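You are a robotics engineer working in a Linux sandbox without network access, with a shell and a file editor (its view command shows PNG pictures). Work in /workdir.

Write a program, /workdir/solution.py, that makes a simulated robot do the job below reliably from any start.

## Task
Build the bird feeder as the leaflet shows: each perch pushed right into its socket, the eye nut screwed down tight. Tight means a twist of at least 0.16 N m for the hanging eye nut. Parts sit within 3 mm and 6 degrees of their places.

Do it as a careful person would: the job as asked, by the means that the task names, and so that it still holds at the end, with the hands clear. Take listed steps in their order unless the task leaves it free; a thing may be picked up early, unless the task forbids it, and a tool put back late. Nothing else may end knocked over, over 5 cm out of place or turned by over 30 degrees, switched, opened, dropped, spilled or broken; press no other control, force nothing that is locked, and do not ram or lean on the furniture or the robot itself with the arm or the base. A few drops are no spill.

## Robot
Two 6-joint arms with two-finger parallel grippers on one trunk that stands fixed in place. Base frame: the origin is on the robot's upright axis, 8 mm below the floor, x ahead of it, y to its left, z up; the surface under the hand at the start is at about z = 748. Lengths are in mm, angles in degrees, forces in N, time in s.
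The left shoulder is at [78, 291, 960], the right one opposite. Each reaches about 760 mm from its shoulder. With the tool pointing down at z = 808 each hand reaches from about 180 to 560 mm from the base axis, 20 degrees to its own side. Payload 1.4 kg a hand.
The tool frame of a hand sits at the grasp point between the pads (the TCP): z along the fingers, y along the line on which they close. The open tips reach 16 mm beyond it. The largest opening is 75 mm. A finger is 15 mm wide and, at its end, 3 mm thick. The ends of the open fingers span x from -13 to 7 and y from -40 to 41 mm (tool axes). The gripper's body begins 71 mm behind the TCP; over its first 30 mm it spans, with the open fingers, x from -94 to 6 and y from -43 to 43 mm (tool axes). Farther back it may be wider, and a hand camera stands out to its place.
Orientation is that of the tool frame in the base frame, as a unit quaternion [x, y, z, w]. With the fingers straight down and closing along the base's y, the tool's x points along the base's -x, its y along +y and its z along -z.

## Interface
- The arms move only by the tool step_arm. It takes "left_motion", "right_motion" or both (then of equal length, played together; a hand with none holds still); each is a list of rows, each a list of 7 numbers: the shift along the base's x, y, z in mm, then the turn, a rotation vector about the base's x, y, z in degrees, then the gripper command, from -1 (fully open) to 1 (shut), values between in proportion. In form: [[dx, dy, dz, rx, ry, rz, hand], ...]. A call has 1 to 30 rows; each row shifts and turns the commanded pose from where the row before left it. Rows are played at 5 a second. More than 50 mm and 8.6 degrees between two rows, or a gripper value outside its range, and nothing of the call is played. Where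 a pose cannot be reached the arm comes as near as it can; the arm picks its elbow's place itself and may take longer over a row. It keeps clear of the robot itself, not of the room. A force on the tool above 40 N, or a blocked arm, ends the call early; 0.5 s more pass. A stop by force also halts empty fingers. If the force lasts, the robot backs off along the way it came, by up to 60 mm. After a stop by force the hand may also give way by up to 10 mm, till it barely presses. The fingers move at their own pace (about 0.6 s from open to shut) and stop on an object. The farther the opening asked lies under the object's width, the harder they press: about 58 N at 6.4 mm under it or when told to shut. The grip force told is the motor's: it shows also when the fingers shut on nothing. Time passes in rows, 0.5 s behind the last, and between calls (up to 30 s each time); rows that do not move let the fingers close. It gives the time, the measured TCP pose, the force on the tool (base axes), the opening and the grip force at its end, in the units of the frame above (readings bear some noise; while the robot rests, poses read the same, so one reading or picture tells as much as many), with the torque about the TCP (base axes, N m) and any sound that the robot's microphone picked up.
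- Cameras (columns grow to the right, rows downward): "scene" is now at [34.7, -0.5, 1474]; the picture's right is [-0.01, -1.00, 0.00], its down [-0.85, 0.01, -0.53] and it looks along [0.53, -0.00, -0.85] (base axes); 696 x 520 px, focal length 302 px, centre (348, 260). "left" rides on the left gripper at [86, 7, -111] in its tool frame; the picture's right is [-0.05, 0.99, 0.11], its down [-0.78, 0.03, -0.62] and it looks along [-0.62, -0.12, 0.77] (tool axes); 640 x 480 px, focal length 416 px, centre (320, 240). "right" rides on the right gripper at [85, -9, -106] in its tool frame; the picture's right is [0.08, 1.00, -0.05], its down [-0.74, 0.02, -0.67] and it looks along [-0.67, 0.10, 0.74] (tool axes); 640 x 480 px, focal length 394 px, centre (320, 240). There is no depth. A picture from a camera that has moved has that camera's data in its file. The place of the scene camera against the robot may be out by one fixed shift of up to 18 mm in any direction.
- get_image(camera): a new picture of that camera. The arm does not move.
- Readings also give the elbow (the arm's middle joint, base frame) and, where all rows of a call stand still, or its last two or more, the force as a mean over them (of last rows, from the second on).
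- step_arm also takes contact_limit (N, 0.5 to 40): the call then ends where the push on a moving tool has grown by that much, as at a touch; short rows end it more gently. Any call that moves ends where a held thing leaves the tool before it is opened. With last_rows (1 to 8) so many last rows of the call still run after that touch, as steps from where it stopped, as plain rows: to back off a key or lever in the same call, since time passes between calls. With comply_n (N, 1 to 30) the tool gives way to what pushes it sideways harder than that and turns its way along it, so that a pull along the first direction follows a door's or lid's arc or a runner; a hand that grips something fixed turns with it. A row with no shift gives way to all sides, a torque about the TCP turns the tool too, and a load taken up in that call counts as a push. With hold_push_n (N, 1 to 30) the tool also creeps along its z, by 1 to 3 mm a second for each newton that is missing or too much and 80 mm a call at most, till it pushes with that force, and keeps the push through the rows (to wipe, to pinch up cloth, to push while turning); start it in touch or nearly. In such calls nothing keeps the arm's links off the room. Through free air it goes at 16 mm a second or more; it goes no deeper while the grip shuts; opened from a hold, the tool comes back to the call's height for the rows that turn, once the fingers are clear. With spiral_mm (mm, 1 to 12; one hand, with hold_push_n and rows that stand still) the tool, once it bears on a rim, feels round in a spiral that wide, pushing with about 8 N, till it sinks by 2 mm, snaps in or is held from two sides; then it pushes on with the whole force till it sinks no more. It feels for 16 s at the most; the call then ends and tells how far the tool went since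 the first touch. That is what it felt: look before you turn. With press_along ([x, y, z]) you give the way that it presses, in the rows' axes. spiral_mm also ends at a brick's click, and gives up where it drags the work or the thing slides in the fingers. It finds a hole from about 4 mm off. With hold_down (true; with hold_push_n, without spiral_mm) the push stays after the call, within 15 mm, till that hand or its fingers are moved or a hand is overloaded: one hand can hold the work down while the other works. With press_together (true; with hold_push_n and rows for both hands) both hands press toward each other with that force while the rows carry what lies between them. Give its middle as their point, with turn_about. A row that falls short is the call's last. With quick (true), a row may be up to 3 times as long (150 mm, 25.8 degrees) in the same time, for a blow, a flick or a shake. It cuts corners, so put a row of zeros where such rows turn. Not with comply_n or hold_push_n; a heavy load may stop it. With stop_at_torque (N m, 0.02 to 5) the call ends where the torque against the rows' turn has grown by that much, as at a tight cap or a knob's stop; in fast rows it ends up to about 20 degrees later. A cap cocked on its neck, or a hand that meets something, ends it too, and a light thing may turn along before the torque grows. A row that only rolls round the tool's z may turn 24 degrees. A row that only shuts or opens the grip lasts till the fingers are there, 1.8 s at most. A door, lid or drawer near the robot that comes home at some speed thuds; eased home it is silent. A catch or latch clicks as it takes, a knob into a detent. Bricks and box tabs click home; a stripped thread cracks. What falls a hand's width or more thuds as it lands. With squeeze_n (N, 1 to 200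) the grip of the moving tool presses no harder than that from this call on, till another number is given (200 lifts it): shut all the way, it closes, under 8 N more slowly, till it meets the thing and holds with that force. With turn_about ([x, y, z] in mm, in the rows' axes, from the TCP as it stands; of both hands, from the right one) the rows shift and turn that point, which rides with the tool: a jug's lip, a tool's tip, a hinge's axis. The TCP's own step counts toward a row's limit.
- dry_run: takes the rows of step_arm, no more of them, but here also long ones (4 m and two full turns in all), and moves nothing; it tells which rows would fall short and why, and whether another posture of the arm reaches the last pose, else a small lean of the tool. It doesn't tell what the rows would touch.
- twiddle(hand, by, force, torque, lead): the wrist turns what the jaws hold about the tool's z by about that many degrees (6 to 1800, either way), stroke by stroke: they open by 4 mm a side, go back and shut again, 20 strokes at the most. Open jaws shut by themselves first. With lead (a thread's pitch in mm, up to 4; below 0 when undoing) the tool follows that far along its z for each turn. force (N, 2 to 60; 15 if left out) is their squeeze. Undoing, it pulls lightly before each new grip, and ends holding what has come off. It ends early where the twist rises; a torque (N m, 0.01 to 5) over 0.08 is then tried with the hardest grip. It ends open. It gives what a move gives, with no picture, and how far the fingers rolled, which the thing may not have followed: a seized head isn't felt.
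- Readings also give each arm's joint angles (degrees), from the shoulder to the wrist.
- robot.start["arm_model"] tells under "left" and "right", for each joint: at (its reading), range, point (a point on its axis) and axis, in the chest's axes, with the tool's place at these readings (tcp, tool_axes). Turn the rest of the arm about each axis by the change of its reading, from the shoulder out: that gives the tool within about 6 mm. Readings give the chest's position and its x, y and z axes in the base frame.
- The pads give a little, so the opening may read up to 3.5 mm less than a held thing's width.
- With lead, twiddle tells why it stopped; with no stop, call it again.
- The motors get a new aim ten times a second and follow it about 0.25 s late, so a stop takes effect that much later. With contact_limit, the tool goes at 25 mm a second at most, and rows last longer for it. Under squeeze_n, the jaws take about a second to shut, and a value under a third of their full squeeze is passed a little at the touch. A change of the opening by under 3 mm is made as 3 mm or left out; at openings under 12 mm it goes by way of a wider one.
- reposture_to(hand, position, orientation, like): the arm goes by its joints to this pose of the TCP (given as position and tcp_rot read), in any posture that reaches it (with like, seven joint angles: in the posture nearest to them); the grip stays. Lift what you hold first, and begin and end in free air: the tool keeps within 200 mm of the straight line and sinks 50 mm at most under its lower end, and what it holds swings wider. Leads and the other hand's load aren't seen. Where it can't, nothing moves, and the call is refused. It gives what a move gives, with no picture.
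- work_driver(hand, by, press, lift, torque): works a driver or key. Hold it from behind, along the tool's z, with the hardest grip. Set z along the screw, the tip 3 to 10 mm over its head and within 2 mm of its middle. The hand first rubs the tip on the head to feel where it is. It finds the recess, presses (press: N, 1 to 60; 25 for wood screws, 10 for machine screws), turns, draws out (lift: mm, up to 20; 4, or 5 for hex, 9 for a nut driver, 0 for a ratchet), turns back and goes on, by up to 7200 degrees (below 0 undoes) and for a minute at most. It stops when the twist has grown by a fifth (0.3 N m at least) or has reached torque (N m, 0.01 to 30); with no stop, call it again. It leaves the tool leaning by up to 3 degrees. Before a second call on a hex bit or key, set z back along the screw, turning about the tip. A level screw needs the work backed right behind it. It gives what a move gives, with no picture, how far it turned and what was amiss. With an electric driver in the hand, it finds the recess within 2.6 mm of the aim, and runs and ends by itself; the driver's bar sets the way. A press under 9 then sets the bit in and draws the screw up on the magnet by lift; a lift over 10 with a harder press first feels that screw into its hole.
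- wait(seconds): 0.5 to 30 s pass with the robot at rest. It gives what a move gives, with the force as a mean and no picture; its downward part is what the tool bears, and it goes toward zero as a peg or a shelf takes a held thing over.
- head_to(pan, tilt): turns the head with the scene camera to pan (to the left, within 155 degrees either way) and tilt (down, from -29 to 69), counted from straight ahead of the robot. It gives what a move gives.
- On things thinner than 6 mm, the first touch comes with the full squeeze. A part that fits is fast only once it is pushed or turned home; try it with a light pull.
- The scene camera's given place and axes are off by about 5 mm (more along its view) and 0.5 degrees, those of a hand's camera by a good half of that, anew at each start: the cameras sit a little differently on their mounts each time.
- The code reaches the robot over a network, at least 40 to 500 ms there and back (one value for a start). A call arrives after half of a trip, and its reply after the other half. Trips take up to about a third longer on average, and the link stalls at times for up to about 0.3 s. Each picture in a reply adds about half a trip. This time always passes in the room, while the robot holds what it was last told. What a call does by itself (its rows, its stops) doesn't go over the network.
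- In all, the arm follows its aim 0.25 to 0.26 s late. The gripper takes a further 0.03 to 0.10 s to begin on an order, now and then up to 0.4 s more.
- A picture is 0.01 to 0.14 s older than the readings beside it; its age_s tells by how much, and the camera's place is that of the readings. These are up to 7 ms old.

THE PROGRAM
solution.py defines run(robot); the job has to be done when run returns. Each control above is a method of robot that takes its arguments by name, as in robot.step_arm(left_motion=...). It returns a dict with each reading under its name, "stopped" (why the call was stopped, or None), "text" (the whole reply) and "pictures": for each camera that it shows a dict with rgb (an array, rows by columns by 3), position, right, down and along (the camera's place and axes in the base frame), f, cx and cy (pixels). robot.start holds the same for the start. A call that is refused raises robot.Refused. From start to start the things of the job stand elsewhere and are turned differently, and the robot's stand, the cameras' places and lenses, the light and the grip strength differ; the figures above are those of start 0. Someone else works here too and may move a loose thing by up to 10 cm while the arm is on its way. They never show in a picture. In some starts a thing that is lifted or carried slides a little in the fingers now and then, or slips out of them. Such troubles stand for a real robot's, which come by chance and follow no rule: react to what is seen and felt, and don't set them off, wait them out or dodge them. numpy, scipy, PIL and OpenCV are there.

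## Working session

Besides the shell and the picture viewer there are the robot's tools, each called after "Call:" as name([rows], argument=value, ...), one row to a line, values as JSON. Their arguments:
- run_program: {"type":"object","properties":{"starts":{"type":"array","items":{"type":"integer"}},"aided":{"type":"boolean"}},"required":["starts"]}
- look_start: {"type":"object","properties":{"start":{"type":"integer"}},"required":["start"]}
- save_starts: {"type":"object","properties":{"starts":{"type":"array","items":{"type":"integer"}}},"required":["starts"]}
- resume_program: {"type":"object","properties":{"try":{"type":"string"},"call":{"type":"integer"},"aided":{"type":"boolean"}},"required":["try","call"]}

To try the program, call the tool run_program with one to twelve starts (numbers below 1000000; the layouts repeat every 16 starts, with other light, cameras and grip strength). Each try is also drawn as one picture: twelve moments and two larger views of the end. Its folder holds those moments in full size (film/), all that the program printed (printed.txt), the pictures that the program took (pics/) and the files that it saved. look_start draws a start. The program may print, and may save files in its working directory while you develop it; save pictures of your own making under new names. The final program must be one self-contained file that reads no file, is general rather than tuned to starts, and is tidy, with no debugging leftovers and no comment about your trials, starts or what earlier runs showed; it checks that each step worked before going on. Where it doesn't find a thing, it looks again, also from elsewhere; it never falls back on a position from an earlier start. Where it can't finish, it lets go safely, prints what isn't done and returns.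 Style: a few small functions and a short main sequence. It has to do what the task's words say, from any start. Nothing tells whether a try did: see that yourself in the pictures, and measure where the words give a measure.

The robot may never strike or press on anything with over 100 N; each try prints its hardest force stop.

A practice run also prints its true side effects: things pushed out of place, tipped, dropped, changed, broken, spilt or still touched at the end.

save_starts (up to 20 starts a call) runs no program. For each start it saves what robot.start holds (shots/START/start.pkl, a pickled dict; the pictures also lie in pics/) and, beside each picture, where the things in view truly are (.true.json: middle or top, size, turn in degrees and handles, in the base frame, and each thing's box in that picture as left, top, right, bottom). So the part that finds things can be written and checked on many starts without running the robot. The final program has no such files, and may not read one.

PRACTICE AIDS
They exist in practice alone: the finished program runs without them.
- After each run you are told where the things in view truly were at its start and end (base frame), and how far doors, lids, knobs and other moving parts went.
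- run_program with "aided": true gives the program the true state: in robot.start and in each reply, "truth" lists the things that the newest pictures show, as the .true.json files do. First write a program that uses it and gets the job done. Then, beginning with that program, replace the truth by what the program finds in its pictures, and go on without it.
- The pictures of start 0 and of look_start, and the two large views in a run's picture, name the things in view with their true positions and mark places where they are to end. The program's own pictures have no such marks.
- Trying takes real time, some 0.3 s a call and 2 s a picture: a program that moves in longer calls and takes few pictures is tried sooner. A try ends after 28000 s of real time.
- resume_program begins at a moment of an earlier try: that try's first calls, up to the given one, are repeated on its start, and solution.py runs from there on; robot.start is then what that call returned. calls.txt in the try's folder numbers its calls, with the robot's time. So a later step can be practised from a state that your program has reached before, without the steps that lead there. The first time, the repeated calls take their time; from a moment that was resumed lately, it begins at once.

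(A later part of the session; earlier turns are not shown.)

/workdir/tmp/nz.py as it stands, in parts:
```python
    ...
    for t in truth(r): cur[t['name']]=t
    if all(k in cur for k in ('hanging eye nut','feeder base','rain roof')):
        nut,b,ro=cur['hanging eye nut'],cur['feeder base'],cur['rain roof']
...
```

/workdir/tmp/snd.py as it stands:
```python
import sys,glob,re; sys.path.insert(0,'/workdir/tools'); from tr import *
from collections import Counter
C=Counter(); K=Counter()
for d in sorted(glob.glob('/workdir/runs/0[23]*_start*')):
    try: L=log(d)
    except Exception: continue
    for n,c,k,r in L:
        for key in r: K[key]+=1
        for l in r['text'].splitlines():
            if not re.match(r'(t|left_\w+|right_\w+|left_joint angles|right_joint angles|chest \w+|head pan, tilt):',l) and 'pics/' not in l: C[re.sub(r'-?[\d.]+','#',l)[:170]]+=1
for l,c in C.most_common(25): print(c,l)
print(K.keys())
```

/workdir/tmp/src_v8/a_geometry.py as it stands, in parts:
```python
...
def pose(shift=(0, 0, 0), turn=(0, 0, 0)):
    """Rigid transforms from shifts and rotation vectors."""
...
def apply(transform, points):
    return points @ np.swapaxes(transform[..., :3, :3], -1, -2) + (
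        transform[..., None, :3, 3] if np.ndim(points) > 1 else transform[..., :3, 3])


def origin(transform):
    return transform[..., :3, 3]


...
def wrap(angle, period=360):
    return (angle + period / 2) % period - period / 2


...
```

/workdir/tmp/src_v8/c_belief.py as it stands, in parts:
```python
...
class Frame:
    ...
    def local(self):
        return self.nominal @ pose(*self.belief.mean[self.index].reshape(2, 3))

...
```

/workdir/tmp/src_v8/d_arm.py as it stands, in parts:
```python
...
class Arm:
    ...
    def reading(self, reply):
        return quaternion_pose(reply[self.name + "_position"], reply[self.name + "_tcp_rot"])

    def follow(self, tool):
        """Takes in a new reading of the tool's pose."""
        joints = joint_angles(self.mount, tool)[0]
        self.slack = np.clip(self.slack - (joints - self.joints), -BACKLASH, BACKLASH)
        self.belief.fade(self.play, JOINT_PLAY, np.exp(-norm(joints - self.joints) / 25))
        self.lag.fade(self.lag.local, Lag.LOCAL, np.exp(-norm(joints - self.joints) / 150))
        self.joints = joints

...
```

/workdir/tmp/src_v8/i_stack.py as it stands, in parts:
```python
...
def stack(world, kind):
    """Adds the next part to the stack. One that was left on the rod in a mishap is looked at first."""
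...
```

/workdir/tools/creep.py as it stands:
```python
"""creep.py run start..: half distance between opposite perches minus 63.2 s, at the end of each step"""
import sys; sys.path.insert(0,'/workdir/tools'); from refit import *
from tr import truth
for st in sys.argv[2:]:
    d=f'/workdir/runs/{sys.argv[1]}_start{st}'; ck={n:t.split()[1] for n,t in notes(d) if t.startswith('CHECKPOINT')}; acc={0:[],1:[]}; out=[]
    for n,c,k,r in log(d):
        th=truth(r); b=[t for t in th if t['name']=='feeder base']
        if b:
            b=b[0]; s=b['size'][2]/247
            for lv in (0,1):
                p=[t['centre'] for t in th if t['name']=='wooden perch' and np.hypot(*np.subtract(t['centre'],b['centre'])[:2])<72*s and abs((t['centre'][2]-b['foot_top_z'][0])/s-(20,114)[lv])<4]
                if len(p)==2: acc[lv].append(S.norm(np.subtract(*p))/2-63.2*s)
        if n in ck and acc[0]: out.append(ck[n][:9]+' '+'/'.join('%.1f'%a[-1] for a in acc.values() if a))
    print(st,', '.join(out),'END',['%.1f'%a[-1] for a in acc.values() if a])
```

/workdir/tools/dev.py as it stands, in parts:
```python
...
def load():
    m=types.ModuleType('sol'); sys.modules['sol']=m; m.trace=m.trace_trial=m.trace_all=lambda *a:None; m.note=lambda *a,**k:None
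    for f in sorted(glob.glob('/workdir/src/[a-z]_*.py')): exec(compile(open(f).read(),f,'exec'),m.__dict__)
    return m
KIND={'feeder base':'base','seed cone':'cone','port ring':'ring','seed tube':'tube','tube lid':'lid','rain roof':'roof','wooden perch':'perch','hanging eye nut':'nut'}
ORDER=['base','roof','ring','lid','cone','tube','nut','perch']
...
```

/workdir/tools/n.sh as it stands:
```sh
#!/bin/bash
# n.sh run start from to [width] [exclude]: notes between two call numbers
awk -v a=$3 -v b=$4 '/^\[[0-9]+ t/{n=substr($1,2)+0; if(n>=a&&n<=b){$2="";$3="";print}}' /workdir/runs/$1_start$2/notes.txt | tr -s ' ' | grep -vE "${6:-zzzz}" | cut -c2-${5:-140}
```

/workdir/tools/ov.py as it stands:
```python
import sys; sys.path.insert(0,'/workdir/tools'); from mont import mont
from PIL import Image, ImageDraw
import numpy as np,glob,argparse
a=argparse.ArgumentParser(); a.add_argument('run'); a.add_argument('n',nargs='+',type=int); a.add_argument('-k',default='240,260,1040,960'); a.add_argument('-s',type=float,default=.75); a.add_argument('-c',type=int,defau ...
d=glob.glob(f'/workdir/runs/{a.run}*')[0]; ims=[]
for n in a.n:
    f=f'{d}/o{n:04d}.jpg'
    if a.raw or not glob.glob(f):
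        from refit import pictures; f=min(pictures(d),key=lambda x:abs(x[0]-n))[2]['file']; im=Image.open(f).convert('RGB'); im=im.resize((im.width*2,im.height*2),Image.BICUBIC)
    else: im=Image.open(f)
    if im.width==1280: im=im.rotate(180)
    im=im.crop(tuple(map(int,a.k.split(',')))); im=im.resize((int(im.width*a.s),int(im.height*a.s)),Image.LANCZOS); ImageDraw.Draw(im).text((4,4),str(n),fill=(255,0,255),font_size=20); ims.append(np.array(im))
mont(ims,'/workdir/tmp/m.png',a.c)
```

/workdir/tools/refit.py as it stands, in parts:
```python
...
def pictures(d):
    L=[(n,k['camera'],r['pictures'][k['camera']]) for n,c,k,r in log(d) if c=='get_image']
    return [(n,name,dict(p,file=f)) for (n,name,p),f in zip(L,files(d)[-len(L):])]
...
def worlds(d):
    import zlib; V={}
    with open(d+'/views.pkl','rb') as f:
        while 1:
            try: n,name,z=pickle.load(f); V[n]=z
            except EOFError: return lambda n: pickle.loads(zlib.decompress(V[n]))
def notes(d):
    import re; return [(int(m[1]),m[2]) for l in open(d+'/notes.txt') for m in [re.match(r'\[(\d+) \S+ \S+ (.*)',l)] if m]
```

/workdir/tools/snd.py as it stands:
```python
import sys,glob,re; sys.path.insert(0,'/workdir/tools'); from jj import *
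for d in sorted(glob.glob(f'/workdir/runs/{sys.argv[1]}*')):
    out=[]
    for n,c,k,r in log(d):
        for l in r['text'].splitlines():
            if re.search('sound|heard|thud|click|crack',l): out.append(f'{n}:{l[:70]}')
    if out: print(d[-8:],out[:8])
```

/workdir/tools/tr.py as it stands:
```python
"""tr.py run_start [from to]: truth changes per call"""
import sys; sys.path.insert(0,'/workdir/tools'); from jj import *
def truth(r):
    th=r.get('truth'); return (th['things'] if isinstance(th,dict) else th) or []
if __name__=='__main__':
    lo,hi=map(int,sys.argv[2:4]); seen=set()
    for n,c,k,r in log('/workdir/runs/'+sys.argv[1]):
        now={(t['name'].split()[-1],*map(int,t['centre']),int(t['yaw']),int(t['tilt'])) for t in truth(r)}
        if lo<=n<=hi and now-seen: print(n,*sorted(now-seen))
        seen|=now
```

```bash
cd /workdir; python tools/creep.py 036 21 22 27 28 29 30 41; python tools/snd.py 036 | cut -c1-200 | head -20
```

```text
21 second_pe 0.6, lower_tub 0.5, upper_rin 0.5, third_per 0.5, fourth_pe 0.5/0.9, lining_up 0.5/1.6, upper_tub 0.5/1.5, lid 0.5/1.5, roof 0.5/1.5, eye_nut 0.5/1.1, tightenin 0.5/1.6 END ['0.5', '1.6']
22 second_pe 0.4, lower_tub 0.7, upper_rin 0.7, third_per 0.1, lining_up 0.1/0.6, upper_tub 0.1/0.3, lid 0.1/0.3, roof 0.1/0.4, eye_nut 0.6/0.9, tightenin 0.5/0.8 END ['0.5', '0.8']
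27 second_pe 0.6, lower_tub 0.2, upper_rin 0.2, third_per 0.6, fourth_pe 0.8/0.2, lining_up 0.8/0.6, upper_tub 1.0/0.5, lid 1.0/0.5, roof 1.0/0.5, eye_nut 1.0/0.5, tightenin 0.9/0.7 END ['0.9', '0.7']
28  END ['1.3']
29 second_pe 0.7, lower_tub 1.2, upper_rin 1.2, third_per 1.2, lining_up 0.7/0.9, upper_tub 0.7/0.6, lid 0.7/0.6, roof 0.7/0.6, eye_nut 0.7/0.6, tightenin 0.8/0.6 END ['0.8', '0.6']
30 second_pe 0.6, lower_tub 0.6, upper_rin 0.6, third_per 0.7, lining_up 0.7, upper_tub 0.7, lid 0.7, roof 0.7, eye_nut 0.7, tightenin 1.1 END ['1.1']
41 second_pe 0.5, lower_tub 0.3, upper_rin 0.8, third_per 0.8, lining_up 1.3/0.5, upper_tub 1.3/0.5, lid 1.3/0.5, roof 1.3/0.5, eye_nut 1.3/0.5 END ['1.0', '0.5']
_start24 ['234:heard: thud, thud']
_start30 ['483:heard: thud']
```

```bash
cd /workdir && cat > tools/pp.py <<'E'
"""pp.py run start..: believed/true shortfall of each perch through its insertion"""
import sys; sys.path.insert(0,'/workdir/tools'); from refit import *
from tr import truth
for st in sys.argv[2:]:
    d=f'/workdir/runs/{sys.argv[1]}_start{st}'; N={}
    for n,t in notes(d): N.setdefault(n,[]).append(t)
    arm=None; s=1; ring=None; P=None; side=None
    for n,c,k,r in log(d):
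        th=truth(r)
        for t in th:
            if t['name']=='feeder base': s=t['size'][2]/247; b=np.array(t['centre'])
        for t in N.get(n,[]):
            a=t.replace('[',' ').split()
            if a[0]=='PERCH': arm=a[3]; print(f'\n{st} {n} {arm[0]}',end=' '); P=None
            if a[0] in('slid','pushed','relaxed','PERCHED') and arm:
                if P is None: P=np.array(r[arm+'_position'])
                near=lambda name,p:min([np.array(x['centre']) for x in th if x['name']==name] or [p+999],key=lambda c:S.norm(c-p))
                p=near('wooden perch',P); g=near('port ring',np.r_[b[:2],p[2]+14])
                ok=S.norm(p-P)<30
                if ok: P=p
                tr=S.norm((p-g)[:2])-63.7*s
                print(f"{a[0][0]}{float(a[1])*(1 if a[0]=='PERCHED' else -1):.1f}/"+(f'{tr:.1f}' if ok and abs(tr)<30 else '?'),end=' ')
E
python tools/pp.py 036 20 21 22 26 27 28 29 30 41
```

```text
20 106 l s-1.4/0.6 p-3.9/-0.2 r-0.8/-0.2 P-0.4/-0.2 
20 153 r s4.0/-0.2 p-1.0/-0.7 r0.6/-1.7 P-3.8/-4.4 
21 107 l s-1.5/0.1 p-4.5/0.1 r-1.9/0.1 P-0.2/0.1 
21 159 r s-0.5/-0.4 p-5.5/-0.4 r-1.9/-0.4 P-0.3/0.1 
21 297 r s-0.1/0.0 p-4.4/-0.9 r-1.3/-0.9 P-0.4/0.0 
21 345 l s-2.1/0.0 p-4.8/-0.9 r-2.3/-0.9 P2.1/1.4 
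21 406 l s3.6/5.3 p-4.2/-0.0 r-1.6/-0.0 P0.8/0.9 
22 103 r s-2.3/-0.6 p-5.5/-0.6 r-3.9/-0.6 P-0.0/0.3 
22 150 l s-2.5/0.4 p-5.3/0.4 r-3.7/0.4 P-0.1/-0.6 
22 277 r s-0.8/0.4 p-4.7/-0.6 r-2.9/-0.6 P0.1/0.6 
22 322 l s-0.1/-0.4 p-2.9/-0.4 r-1.1/-0.4 P0.1/-0.4 
26 159 l s2.1/4.1 p-1.3/2.9 r1.4/3.9 p-1.6/2.8 r1.3/3.9 p-1.9/2.8 r1.4/3.8 P4.1/3.8 
26 223 l s1.3/3.6 p-1.9/4.5 r1.7/4.6 p-2.0/4.5 r0.8/4.6 P4.1/4.6 
26 269 l s3.3/4.4 p-1.0/4.4 r2.2/4.4 p-1.4/4.4 r1.9/4.4 p-0.9/4.4 r2.4/4.4 P4.5/4.3 
26 319 l s1.9/4.3 p-1.6/4.2 r1.5/4.2 p-1.9/4.3 r1.0/4.3 p-2.6/4.3 r0.8/4.3 P4.5/4.3 
26 368 l s4.3/4.2 p0.1/4.2 r3.6/5.2 p0.2/5.2 r3.8/5.2 p0.1/4.2 r3.7/4.2 P4.6/5.2 
26 419 l s2.2/5.2 p-1.3/4.2 r2.1/4.2 p-1.9/4.2 r1.5/4.2 p-1.9/5.2 r1.2/5.2 P4.8/4.2 
27 104 r s-3.0/-0.6 p-8.1/-1.2 r-4.7/0.1 P-0.1/-0.2 
27 158 l s-1.2/-0.2 p-2.9/-0.2 r-1.7/-0.2 P-0.9/0.7 
27 441 r s-1.5/-0.6 p-7.0/-0.6 r-3.6/-0.6 P1.0/-0.6 
27 497 l s1.4/0.4 p-1.5/-0.6 r0.5/-0.6 P0.3/-0.6 
28 109 l s-1.2/0.2 p-4.9/0.2 r-3.2/0.2 P-0.3/0.2 
28 162 r s-2.6/18.4 p-8.9/15.3 r-7.1/15.3 P-0.5/15.3 
28 287 r s-4.5/8.9 p-14.2/0.6 r-12.7/0.6 P1.7/0.8 
28 353 r s0.0/0.8 p-2.7/-0.4 r-1.1/-0.4 P0.2/0.8 
28 382 l s-1.9/-0.5 p-5.3/-0.4 r-3.3/-0.4 P0.3/-0.2 
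29 113 r s7.7/? p4.9/? r8.1/? p5.2/? r8.0/? p5.3/? r8.4/? P-0.4/? 
29 164 l 
29 186 l s-1.6/0.5 p-5.5/0.5 r-3.1/0.5 P0.1/0.5 
29 298 r s-0.9/-0.2 p-2.9/-0.2 r-0.9/-0.2 P0.2/0.2 
29 345 l s0.2/0.2 p-3.7/-0.4 r-1.1/-0.4 P-0.2/0.2 
30 91 r s-1.8/-0.4 p-5.6/-0.4 r-2.4/-0.4 P-0.2/-0.4 
30 160 l s-1.4/-0.4 p-5.1/-0.4 r-3.2/-0.4 P-1.7/0.6 
30 288 r 
30 422 r s-0.9/-4.2 p-18.7/-19.2 r-17.1/-19.2 P-4.5/? 
30 490 l s10.0/7.6 p4.0/3.6 r5.6/2.6 p1.4/-0.3 r3.5/-0.4 p1.1/-0.4 r3.3/-1.4 P0.2/0.6 
41 144 r s-2.6/-0.1 p-6.4/-0.1 r-4.2/-0.1 P-0.8/0.0 
41 196 l s-3.1/-0.9 p-5.6/-0.9 r-2.9/0.0 P0.3/0.0 
41 404 l s-1.0/-0.1 p-3.7/-0.1 r-1.9/-0.1 P-0.1/-0.1 
41 500 r s-1.1/0.0 p-5.1/-0.9 r-3.2/-0.9 P0.1/0.0 
```

```bash
cd /workdir && tools/n.sh 036 26 176 212 150 'stand by|CHECKP|settle|seek|watch|pushed|relaxed|pressed|thrust' | cut -d' ' -f2- | head -30; python tools/ov.py 036_start26 190 191 210 212 -k 240,300,1040,960 -s 0.8 -c 2
```

```text
grip ring 54.2 [-0.48 0.27 -1.13 -0.1 -0.09 0.07]
look177 left base:.86/0 ring:.90/4
look178 right base:.84/5 ring:.84/10
look178 right perch:.97/1
look177 left perch:.69/11
look180 left base:.66/43! ring:.32/25! base:.70/6 ring:.87/1 base:.82/4! ring:.71/1
look181 right base:.86/0 ring:.92/2 base:.86/1 ring:.76/6 base:.81/1 ring:.82/11
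look181 right perch:.99/3
look180 left perch:.67/17
look185 left base:.82/8 ring:.77/23
look186 right base:.85/4 ring:.74/2
look186 right perch:.94/3 perch:.96/0
look185 left perch:.48/6! perch:.74/8
line up [-2.6 0.34 -1.08]
entered 8.37 [-8.57 -0.62 0.19]
look190 left base:.77/13 ring:.84/4
look191 right base:.86/3 ring:.80/5
look191 right perch:.95/1
look190 left perch:.73/2
slid [-2.12 0.51 0.86]
look210 right base:.87/2 ring:.89/6 perch:.94/13
oblique 1.43
look212 left base:.89/5 ring:.85/3 perch:.95/9
PERCHED 4.06 170.93
TROUBLE a perch is not home
```

View /workdir/tmp/m.png

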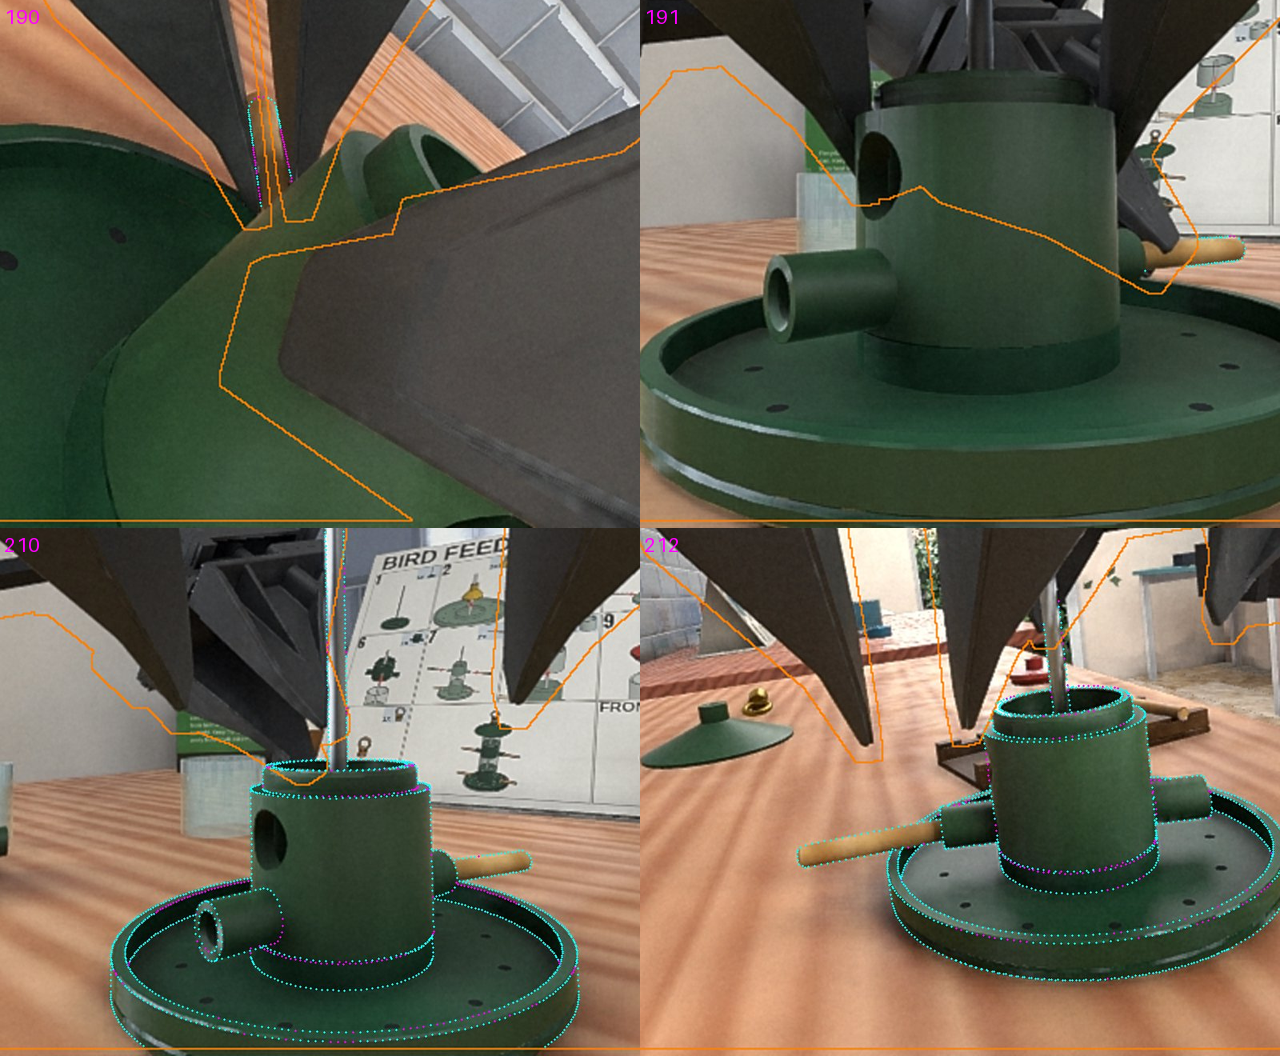

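```bash
cd /workdir && tools/n.sh 036 28 168 205 150 'CHECKP|settle|seek|pressed|thrust' | cut -d' ' -f2- | head -32; tools/n.sh 036 20 160 200 150 'CHECKP|settle|seek|pressed|thrust' | cut -d' ' -f2- | head -34
```

```text
grip perch 7.0 [-1.72 -0.14 -0.29 -0.03 0.34 0.08]
look171 right base:.72/3 ring:.88/0
look173 left base:.82/5 roof:.81/8 ring:.80/3 lid:.96/1 perch:.87/8 perch:.76/1 perch:.52/12 nut:.78/13
look175 left ring:.88/9
grip ring 59.7 [-0.22 0.49 -0.87 0.06 0.06 -0.13]
look179 right base:.71/0 ring:.85/0
look180 left base:.72/5 ring:.91/4
look180 left perch:.77/6
look179 right perch:.80/3
watch [ 1.7 -0.73 -0.59 -0.23 -7.21 0.89]
look182 right base:.73/2
look183 left base:.73/1 ring:.90/1
look183 left perch:.85/6
look182 right perch:.74/3
watch [ 1.49 -0.77 -0.31 0.2 -8.89 1.01]
look186 right base:.77/1
look187 left base:.73/0 ring:.89/1
look187 left perch:.76/10
look186 right perch:.71/3
watch [ 2.42 -0.79 -0.41 0.47 -11.46 1.02]
line up [ 1.27 2.84 -2.16]
look189 right base:.77/3
look190 left base:.73/0 ring:.92/0
look190 left perch:.74/0
look189 right perch:.72/0
watch [ 2.39 -0.89 -0.52 0.15 -11.39 1.14]
line up [1.21 5.41 0.5 ]
entered 8.14 [-0.89 8.49 1.25]
look194 right base:.82/5
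look195 left base:.74/0 ring:.90/1
look195 left perch:.88/10
look194 right perch:.79/2
look162 right base:.94/5
look164 left base:.89/2 roof:.88/10 ring:.83/2 perch:.52/0 perch:.74/3 perch:.90/8 nut:.89/14
look166 left ring:.87/2
grip ring 54.6 [ 0.35 0.3 0.39 -0.09 -0.36 -0.13]
look169 right base:.93/1
look170 left base:.77/3 ring:.78/1
look170 left perch:.81/4
look169 right perch:.62/28
watch [-6.54 1.41 0.21 0.47 1.97 0.55]
look172 right base:.96/12
look173 left base:.75/0 ring:.77/0
look173 left perch:.54/6 perch:.77/12 perch:.56/3
look172 right perch:.58/1 perch:.52/10 perch:.50/4
watch [-6.06 1.26 1.07 0.55 1.67 0.75]
look177 right base:.96/13
look178 left base:.75/0 ring:.80/1
look178 left perch:.52/3 perch:.98/14 perch:.55/4
look177 right perch:.58/3 perch:.58/3! perch:.54/3
watch [-5.93 1.21 0.9 0.81 2.34 0.95]
line up [-5.91 5.1 0.71]
entered 6.79 [-7.16 2.11 -0.38]
look184 right base:.93/1
look185 left base:.72/5 ring:.79/6
look185 left perch:.47/15! perch:.67/11 perch:.59/4
look184 right perch:.67/1 perch:.51/3 perch:.67/1!
watch [-5.96 1.15 0.86 0.73 2.88 1.06]
slid [-3.97 4.11 -1.49]
pushed [ 0.98 7.51 -1.45] 12.0
relaxed [-0.58 8.48 -2.35]
look198 left base:.90/1 ring:.85/1 perch:.95/16
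oblique -3.78
stand by 50 240 20 0.86
look200 right base:.87/2 ring:.78/4 perch:.47/5!
PERCHED -3.82 -40.8
```

```bash
cd /workdir && tools/n.sh 036 28 195 215 150 'CHECKP|settle|seek|pressed|thrust' | cut -d' ' -f2- | tail -n +5| head -10; python tools/ov.py 036_start28 189 190 195 208 210 -k 340,400,940,900 -s 0.7 -c 5; cp tmp/m.png tmp/m0.png; python tools/ov.py 036_start20 169 170 177 178 200 -k 340,400,940,900 -s 0.7 -c 5;  python -c "
import cv2,numpy as np; cv2.imwrite('tmp/m.png',np.vstack([cv2.imread('tmp/m0.png'),cv2.imread('tmp/m.png')]))"; cat > tools/tp.py <<'E'
"""tp.py run_start from to: true perch centre near the feeder in the frame of the nearest ring (out, side, up), its yaw against the ring"""
import sys; sys.path.insert(0,'/workdir/tools'); from refit import *
from tr import truth
lo,hi=map(int,sys.argv[2:4]); seen=set(); R={}
for n,c,k,r in log('/workdir/runs/'+sys.argv[1]):
    th=truth(r)
    for t in th:
        if t['name']=='feeder base': b=np.array(t['centre']); s=t['size'][2]/247
    for t in th:
        if t['name']=='port ring' and S.norm((t['centre']-b)[:2])<20: R[t['centre'][2]>b[2]-40]=t
    now=set()
    for t in th:
        if t['name']=='wooden perch' and S.norm((t['centre']-b)[:2])<125 and R:
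            g=min(R.values(),key=lambda g:abs(g['centre'][2]-t['centre'][2])); l=S.apply(S.inv(S.pose(g['centre'],g['yaw']*S.Z)),np.array(t['centre']))
            now.add((*t['centre'],t['yaw']))
            if lo<=n<=hi and (*t['centre'],t['yaw']) not in seen: print(f"{n}{'-+'[int(l[0]>0)]}({abs(l[0])-63.7*s:.0f} {l[1]:.0f} {l[2]+13.3*s:.0f} y{S.wrap(t['yaw']-g['yaw'],180):.0f} dz{np.ptp(t['foot_top_z']):.0f})",end=' ')
    seen|=now
print()
E
python tools/tp.py 036_start28 180 212;  python tools/tp.py 036_start20 168 200
```

```text
watch [ 1.81 -0.99 0.51 -0.22 -10.97 1.02]
slid [2.56 0.82 3.06]
pushed [8.87 0.84 4.1 ] 12.0
relaxed [7.13 1.96 2.63]
look208 left base:.80/2 ring:.88/2 perch:.74/9
oblique -0.01
stand by 30 190 20 0.69
look210 right base:.85/0 ring:.85/3 perch:.42/27!
PERCHED -0.46 -101.77
STEP lower tube
181-(49 -2 1 y0 dz12) 184-(42 -1 1 y-1 dz12) 185-(43 -1 -0 y-1 dz12) 188-(45 -1 -0 y-1 dz16) 191-(38 0 -1 y-2 dz15) 192-(32 -0 1 y-1 dz14) 193+(0 -0 -1 y-1 dz15) 193-(32 2 1 y-2 dz14) 197-(25 -1 4 y0 dz12) 198+(1 -0 -1 y-1 dz15) 198-(18 1 2 y-2 dz13) 200+(0 -0 -2 y0 dz15) 200-(15 -1 1 y0 dz12) 203-(15 -1 -2 y1 dz15) 
171+(21 -3 8 y0 dz12) 172+(21 -3 7 y0 dz12) 174+(19 -2 7 y0 dz12) 175+(19 -3 8 y0 dz12) 175-(-0 1 -0 y-1 dz13) 176+(19 -3 8 y0 dz12) 179+(19 -3 7 y-1 dz11) 181+(19 -3 6 y-1 dz12) 181-(0 1 -0 y-1 dz13) 182+(6 -5 7 y2 dz17) 183+(4 -6 7 y3 dz17) 187+(-1 -7 7 y3 dz18) 188+(-1 -7 6 y2 dz17) 190+(-2 -11 7 y2 dz19) 190-(-0 0 -1 y-1 dz13) 191+(-3 -13 6 y2 dz19) 193+(-4 -8 -5 y17 dz17) 194+(-5 -8 -6 y18 dz23) 
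```

View /workdir/tmp/m.png

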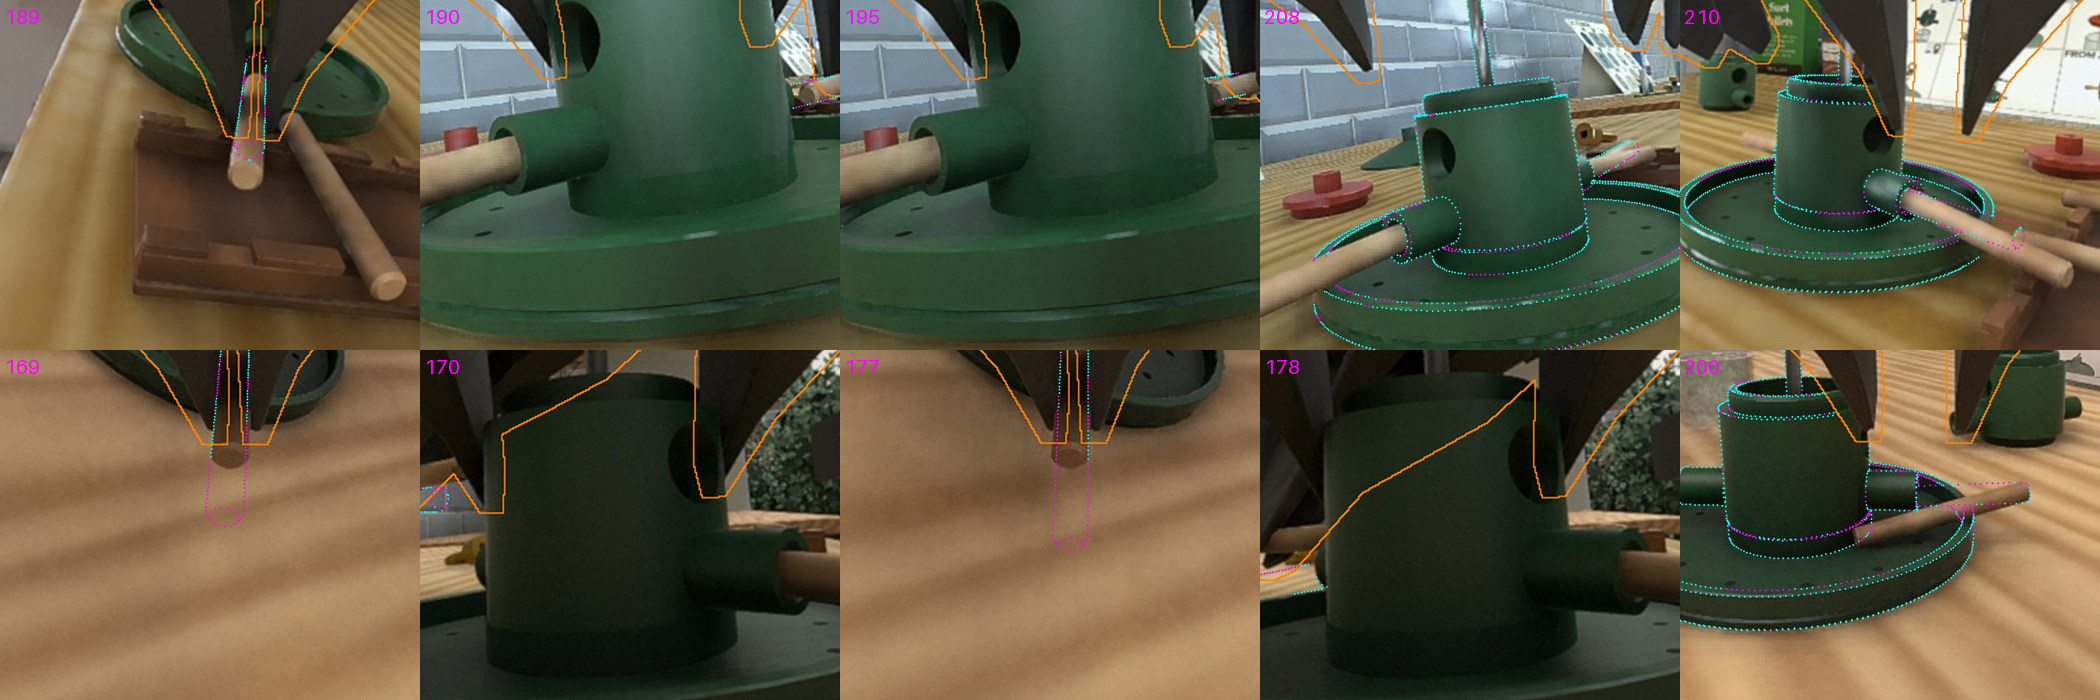

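```bash
cd /workdir && cat > tools/sl.py <<'E'
"""sl.py run start..: true centre of the load against the belief at grasp time, in tool axes; prints first value and jumps"""
import sys; sys.path.insert(0,'/workdir/tools'); from refit import *
from tr import truth
import dev
MID=dict(ring=29,tube=24.75,cone=17.4,lid=11.85,roof=17.7,nut=22.3,perch=0,base=123.5)
for st in sys.argv[2:]:
    d=f'/workdir/runs/{sys.argv[1]}_start{st}'; W=worlds(d); V=[n for n,_,_ in pictures(d)]
    G={n:t.split()[1] for n,t in notes(d) if t.startswith('grip ')}; L=list(log(d)); out=[]
    for i,(n,c,k,r) in enumerate(L):
        if n not in G: continue
        name=[a for a in('left','right') if a+'_motion' in k][0]; w=W(min([v for v in V if v>n] or V[-1:])); a={x.name:x for x in w.arms}[name]
        if not a.load: continue
        c0=S.apply(a.load.local(),MID[a.load.kind]*w.scale*S.Z); last=None; txt=[]
        for n2,c2,k2,r2 in L[i:]:
            if name+'_position' not in r2: continue
            if k2.get(name+'_motion') and k2[name+'_motion'][-1][6]<1 or r2.get('stopped'): break
            a.follow(a.reading(r2)); T=a.pose(); th=[t for t in truth(r2) if dev.KIND.get(t['name'])==G[n]]
            e=min([S.apply(S.inv(T),np.array(t['centre']))-c0 for t in th] or [np.full(3,99)],key=S.norm)
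            b=[t for t in truth(r2) if t['name']=='feeder base']
            if b and last is None: off=np.r_[b[0]['centre'][:2],b[0]['foot_top_z'][0]]-S.origin(w.stack[0].pose())
            e=e-T[:3,:3].T@off
            if S.norm(e)>45: continue
            if last is None and S.norm(e)>6: txt.append(f'at grip {e.round().astype(int)}')
            if last is not None and S.norm(e-last)>4.5: txt.append(f'{n2}({len(k2.get(name+"_motion",[]))}):{(e-last).round().astype(int)}')
            last=e
        if txt: print(st,n,G[n],*txt[:5])
E
python tools/sl.py 036 20 21 22 23 24 26 27 28 29 30 34 41 | tr -s ' '; python tools/sl.py 034 16 17 18 19 25 31 | tr -s ' '
```

```text
20 159 perch at grip [-3 0 -8]
21 39 cone 41(16):[-5 -1 -2]
21 165 perch 204(20):[-5 1 0]
21 303 perch 335(20):[-4 0 -2]
21 601 nut 603(24):[-1 5 -3]
22 475 nut at grip [ -7 -11 -11] 477(14):[-1 5 0]
24 72 ring 74(20):[ 7 -7 -2] 78(17):[3 1 6] 149(24):[-7 -1 8] 158(30):[ 3 5 -10]
24 201 perch 233(0):[-2 5 4] 239(6):[ 2 -3 7] 247(30):[-8 3 -2] 266(19):[ 9 -5 -2] 276(9):[-2 5 1]
26 229 perch 244(20):[-5 -1 -2] 247(20):[-4 1 -2]
26 276 perch 292(20):[-5 0 -2] 295(20):[-4 0 -1] 298(20):[-4 -1 -2]
26 327 perch 341(20):[-5 0 -2]
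26 375 perch 391(20):[-5 -1 -1] 397(20):[-4 1 -1]
26 425 perch 441(20):[-5 0 -2] 444(20):[-5 0 -2]
27 80 ring 82(13):[-1 6 3]
27 111 perch 148(20):[ 4 0 -3]
27 374 tube 376(20):[-1 -4 1]
27 448 perch 451(19):[ 4 0 -3] 487(20):[ 5 -1 -1]
27 689 nut 717(14):[ 0 5 -1]
28 168 perch at grip [ 15 0 -10]
28 293 perch at grip [ 9 1 -10]
29 119 perch at grip [-9 -2 4]
29 354 perch 356(30):[5 0 4] 357(9):[-4 1 -3]
30 37 cone 39(26):[-1 8 0]
30 97 perch 99(18):[-2 5 -2]
30 169 perch 171(29):[-5 5 2]
30 294 perch 406(30):[ 7 -4 -5] 407(11):[-4 -4 3] 416(29):[-2 7 -2]
30 431 perch 480(20):[10 1 4]
30 498 perch 500(30):[-2 5 7]
30 566 tube 570(17):[ 3 -1 -5]
30 668 nut 670(20):[-3 -3 3]
41 82 ring 84(16):[ 0 -3 6] 88(16):[-1 2 -5]
41 207 perch 209(30):[ 5 -2 -4] 210(4):[-3 0 4]
41 577 tube 601(14):[-1 -6 0]
41 627 lid 629(24):[ 1 -1 5] 633(16):[-1 3 -4]
16 66 ring 69(22):[-2 -5 1]
16 147 perch 149(17):[ 3 -2 -4]
16 237 ring 240(22):[ 0 -6 0]
16 320 perch 322(14):[ 4 -4 0]
16 365 tube 368(16):[-3 -4 2]
16 488 nut at grip [-7 1 -1] 490(13):[6 4 0]
16 504 nut at grip [ 1 6 -1] 507(26):[-1 -5 1]
17 74 ring 80(16):[ 6 -1 4]
17 661 nut 673(14):[-1 4 -2]
25 39 cone at grip [ 3 -3 -4] 41(16):[-1 -4 12] 45(17):[ 0 4 -7]
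25 89 ring 91(21):[ 0 -6 7] 95(17):[-3 1 -4]
25 130 perch at grip [ 3 35 0] 131(5):[ -1 -38 0]
25 182 perch 184(14):[ 2 -1 -4]
25 286 ring 288(26):[-3 -4 4]
25 383 perch 385(24):[-3 2 5]
25 496 lid 498(17):[2 0 8] 502(16):[ 0 -1 -5]
25 567 nut 569(24):[ 1 -6 0]
31 105 ring 107(24):[-1 -4 2] 111(17):[ 1 4 -2]
31 141 perch 172(20):[ 5 0 -1]
31 190 perch at grip [ 0 -37 1] 191(5):[ 0 36 0]
31 273 ring 275(24):[ 0 -4 -2]
31 512 nut 515(16):[ 0 4 -2]
```

```bash
cd /workdir && tools/n.sh 036 41 770 840 170 'look|CHECKP|settle|seek|twist' | head -20; tools/n.sh 036 30 716 730 130 'look|CHECKP|settle|seek|twist' | head; python tools/tp.py 036_start30 300 400 | cut -c1-900;  tools/n.sh 036 30 303 330 150 'CHECKP|settle|seek|pressed|thrust|base' | cut -d' ' -f2- | head -16; grep -E "TROUBLE|grip|FETCH" runs/036_start34/notes.txt | tail -15 | cut -c1-100
```

```text
774 gap 3.79
776 STROKE 101.32 29.2
778 STOPPED stopped in row 19 (right hand): the held thing left the tool; the commanded pose is now the measured one []
780 TROUBLE a move ended early (stopped in row 19 (right hand): the held thing left the tool; the commanded pose is now the measured one)
783 STOPPED None ['right hand out of reach, approached as far as the arm can: row 7 (row 7: the arm would meet the other arm; short by 5.0 mm and 0.0 degrees)']
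785 TROUBLE a move ended early (out of reach)
797 STROKES [-18.55 18. 12.43 72. ]
798 stand by -60 390 20 0.52
801 gap 3.19
805 STROKE 101.51 0.0
805 TROUBLE the jaws missed the eye
818 STROKES [-18.14 18. 12.43 72. ]
819 stand by -60 390 20 0.52
822 gap 2.98
826 STROKE 101.39 5.8
832 gap 2.15
835 STROKE 101.9 29.5
837 STOPPED stopped in row 18 (right hand): the held thing left the tool; the commanded pose is now the measured one []
839 TROUBLE a move ended early (stopped in row 18 (right hand): the held thing left the tool; the commanded pose is now the measured one)
718 gap 3.64
720 STROKE 100.98 29.9
722 STOPPED stopped in row 17 (left hand): the held thing left the tool; the commanded pose is now the measured one []
724 TROUBLE a move ended early (stopped in row 17 (left hand): the held thing left the tool; the commanded pose is now the measur
307+(31 0 -2 y-1 dz10) 310+(23 -3 -1 y0 dz10) 313+(21 -3 1 y6 dz14) 314+(22 -1 1 y6 dz14) 317+(20 -3 2 y6 dz14) 318+(19 -5 0 y6 dz14) 321+(19 0 -2 y5 dz13) 322+(19 1 -1 y5 dz13) 323+(18 1 -2 y6 dz14) 324+(14 3 -2 y6 dz13) 324+(-0 1 -2 y1 dz15) 324-(1 -1 -1 y0 dz11) 326+(19 1 0 y7 dz13) 326+(-0 1 -1 y2 dz15) 326-(1 -1 -1 y0 dz12) 329+(21 0 2 y7 dz14) 332+(20 0 1 y8 dz14) 333+(19 -2 1 y7 dz14) 334+(19 -4 -1 y7 dz14) 337+(20 -3 3 y7 dz14) 338+(18 -3 6 y7 dz15) 339+(20 -3 1 y7 dz15) 342+(20 0 -1 y7 dz15) 342-(1 -1 -1 y0 dz12) 344+(19 1 -1 y7 dz14) 344+(1 -0 -1 y1 dz15) 344-(1 -1 -1 y0 dz12) 345+(20 -2 -2 y6 dz14) 345+(1 -0 -1 y1 dz14) 345-(1 0 -1 y0 dz12) 347+(20 -4 -5 y6 dz15) 350+(20 -4 3 y7 dz15) 353+(18 -7 3 y8 dz15) 354+(18 -5 1 y8 dz15) 357+(10 -7 1 y9 dz15) 357+(1 1 -1 y1 dz15) 358+(4 -11 3 y10 dz15) 362+(18 -14 1 y11 dz15) 365+(21 -6 0 y10 dz16) 366+(23 -4 5 y9 dz16) 367+(21 -4 5 y9 
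look302 left ring:.88/6
grip ring 56.5 [ 0.69 0.26 0.37 -0.01 -0.08 0. ]
look306 left perch:.95/1
look305 right perch:.80/2
watch [ 0.92 0.67 -0.85 -0.39 -0.12 0.18]
look309 left perch:1.00/1
look308 right perch:.80/1
watch [ 1.34 0.65 -1.15 -0.52 -0.02 0.06]
look312 left
look311 right perch:.54/9 perch:.72/8 perch:.75/5
watch [-2.46 1.44 -3.13 -0.63 7.16 2.23]
line up [-3.78 7.75 4.76]
look316 left
look315 right perch:.72/1
watch [-3.74 1.36 -2.75 -0.51 7.48 2.23]
line up [-2.03 7.3 -0.08]
[387 t790 w850] grip perch 19.2 [-3.53 -2.66 -5.51 -0.76  0.73 -0.21]
[390 t795 w855] TROUBLE the jaws missed the perch
[481 t983 w1045] TROUBLE a ring is nowhere to be seen
[492 t1000 w1061] FETCH perch 6.11 right 81.09 40.0
[499 t1024 w1084] grip perch 19.2 [-1.43 -2.48 -4.6  -0.78  0.42 -0.11]
[502 t1029 w1089] TROUBLE the jaws missed the perch
[573 t1183 w1252] FETCH perch 5.56 right 89.17 42.27
[580 t1206 w1275] grip perch 19.2 [-1.25 -2.9  -5.17 -0.85  0.26 -0.06]
[583 t1211 w1280] TROUBLE the jaws missed the perch
[594 t1234 w1301] FETCH perch 3.54 right 84.37 42.27
[601 t1258 w1324] grip perch 19.2 [-2.27 -3.12 -4.76 -0.98  0.71 -0.24]
[604 t1263 w1329] TROUBLE the jaws missed the perch
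    grip = fetch(world, perch, wanted)[1]
    grasp(world, arm, part, grip)
    clasp(world, arm, part, grip, 40 if part.kind == "perch" else 25)
```

```bash
cd /workdir && tools/n.sh 036 41 839 956 220 'look|CHECKP|settle|seek|twist' | head -14 | cut -c1-200; tools/n.sh 036 30 305 316 150 'CHECKP|pressed|thrust|watch' | cut -d' ' -f2- | tail -16;  python tools/ov.py 036_start30 308 309 311 312 -k 0,200,1280,960 -s 0.55 -c 2; python - <<'E'
import sys; sys.path.insert(0,'/workdir/tools'); from refit import *
for n,c,k,r in log('/workdir/runs/036_start41'):
    if 776<=n<=786: print(n,c,{a:(len(b) if 'motion' in a else '') for a,b in k.items()},r.get('left_position'),r.get('right_position'),r.get('right_grip_width'))
E
```

```text
839 TROUBLE a move ended early (stopped in row 18 (right hand): the held thing left the tool; the commanded pose is now the measured one)
852 STROKES [-17.23 18. 12.43 72. ]
853 stand by -60 390 20 0.52
856 gap 1.86
859 STROKE 101.35 29.8
865 gap 1.74
868 STROKE 23.77 5.8
874 gap 1.59
877 STOPPED stopped in row 1 (right hand): the held thing left the tool; the commanded pose is now the measured one []
879 TROUBLE a move ended early (stopped in row 1 (right hand): the held thing left the tool; the commanded pose is now the measured one)
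892 STROKES [-17.37 18. 12.43 72. ]
893 stand by -60 390 20 0.52
896 gap 1.28
899 STROKE 101.32 5.5
look311 right base:.89/7 ring:.75/1 tube:.92/16 ring:.88/2
look312 left base:.62/1 ring:.42/2! tube:.77/1 ring:.81/2
seek base [0.71]
look312 left
look311 right perch:.54/9 perch:.72/8 perch:.75/5
seek perch [0.54 0.72 0.75] WIDE
line up [-3.78 7.75 4.76]
settle [ 1.48 -0.55 0.46 -0.06 0.04 -0.15]
settle [-1.21 0.31 0.08 0.21 -0.19 -0.03]
look315 right base:.87/3 ring:.74/5 tube:.85/0 ring:.92/2 base:.86/0 ring:.74/2 tube:.84/1 ring:.89/2 base:.87/0 ring:.75/2 tube:.84/1 ring:.89/3
look316 left base:.63/1 ring:.43/3! tube:.77/1 ring:.81/3 base:.64/13 ring:.43/3! tube:.85/1 ring:.79/3 base:.64/13 ring:.43/3! tube:.84/1 ring:.
seek base [0.7 0.7 0.7]
look316 left
look315 right perch:.72/1
seek perch [0.72]
line up [-2.03 7.3 -0.08]
776 step_arm {'right_motion': 2, 'squeeze_n': ''} [489.1, 131.6, 1097.7] [618.5, -70.7, 1004.6] 29.2
777 step_arm {'right_motion': 1} [489.1, 131.6, 1097.7] [618.1, -70.1, 1004.1] 29.2
778 step_arm {'right_motion': 19} [489.0, 131.9, 1097.8] [621.6, -71.4, 996.6] 5.8
779 reposture_to {'hand': '', 'position': '', 'orientation': '', 'like': ''} [489.1, 131.9, 1097.7] [621.6, -71.5, 996.5] 5.8
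780 reposture_to {'hand': '', 'position': '', 'orientation': '', 'like': ''} [489.1, 132.2, 1097.8] [621.7, -71.8, 996.5] 5.8
781 step_arm {'left_motion': 5, 'right_motion': 5} [488.8, 132.4, 1097.7] [621.7, -71.7, 996.7] 5.8
782 step_arm {'right_motion': 2} [488.8, 132.4, 1097.7] [622.2, -71.4, 997.4] 35.9
783 step_arm {'right_motion': 7} [488.0, 132.7, 1097.3] [569.2, -44.8, 1008.3] 35.9
784 reposture_to {'hand': '', 'position': '', 'orientation': '', 'like': ''} [488.2, 133.2, 1097.1] [568.5, -45.6, 1008.9] 35.9
785 reposture_to {'hand': '', 'position': '', 'orientation': '', 'like': ''} [488.1, 132.9, 1097.2] [569.5, -47.1, 1008.6] 35.9
786 step_arm {'left_motion': 5, 'right_motion': 5} [488.1, 133.0, 1097.2] [569.4, -46.6, 1008.4] 35.9
```

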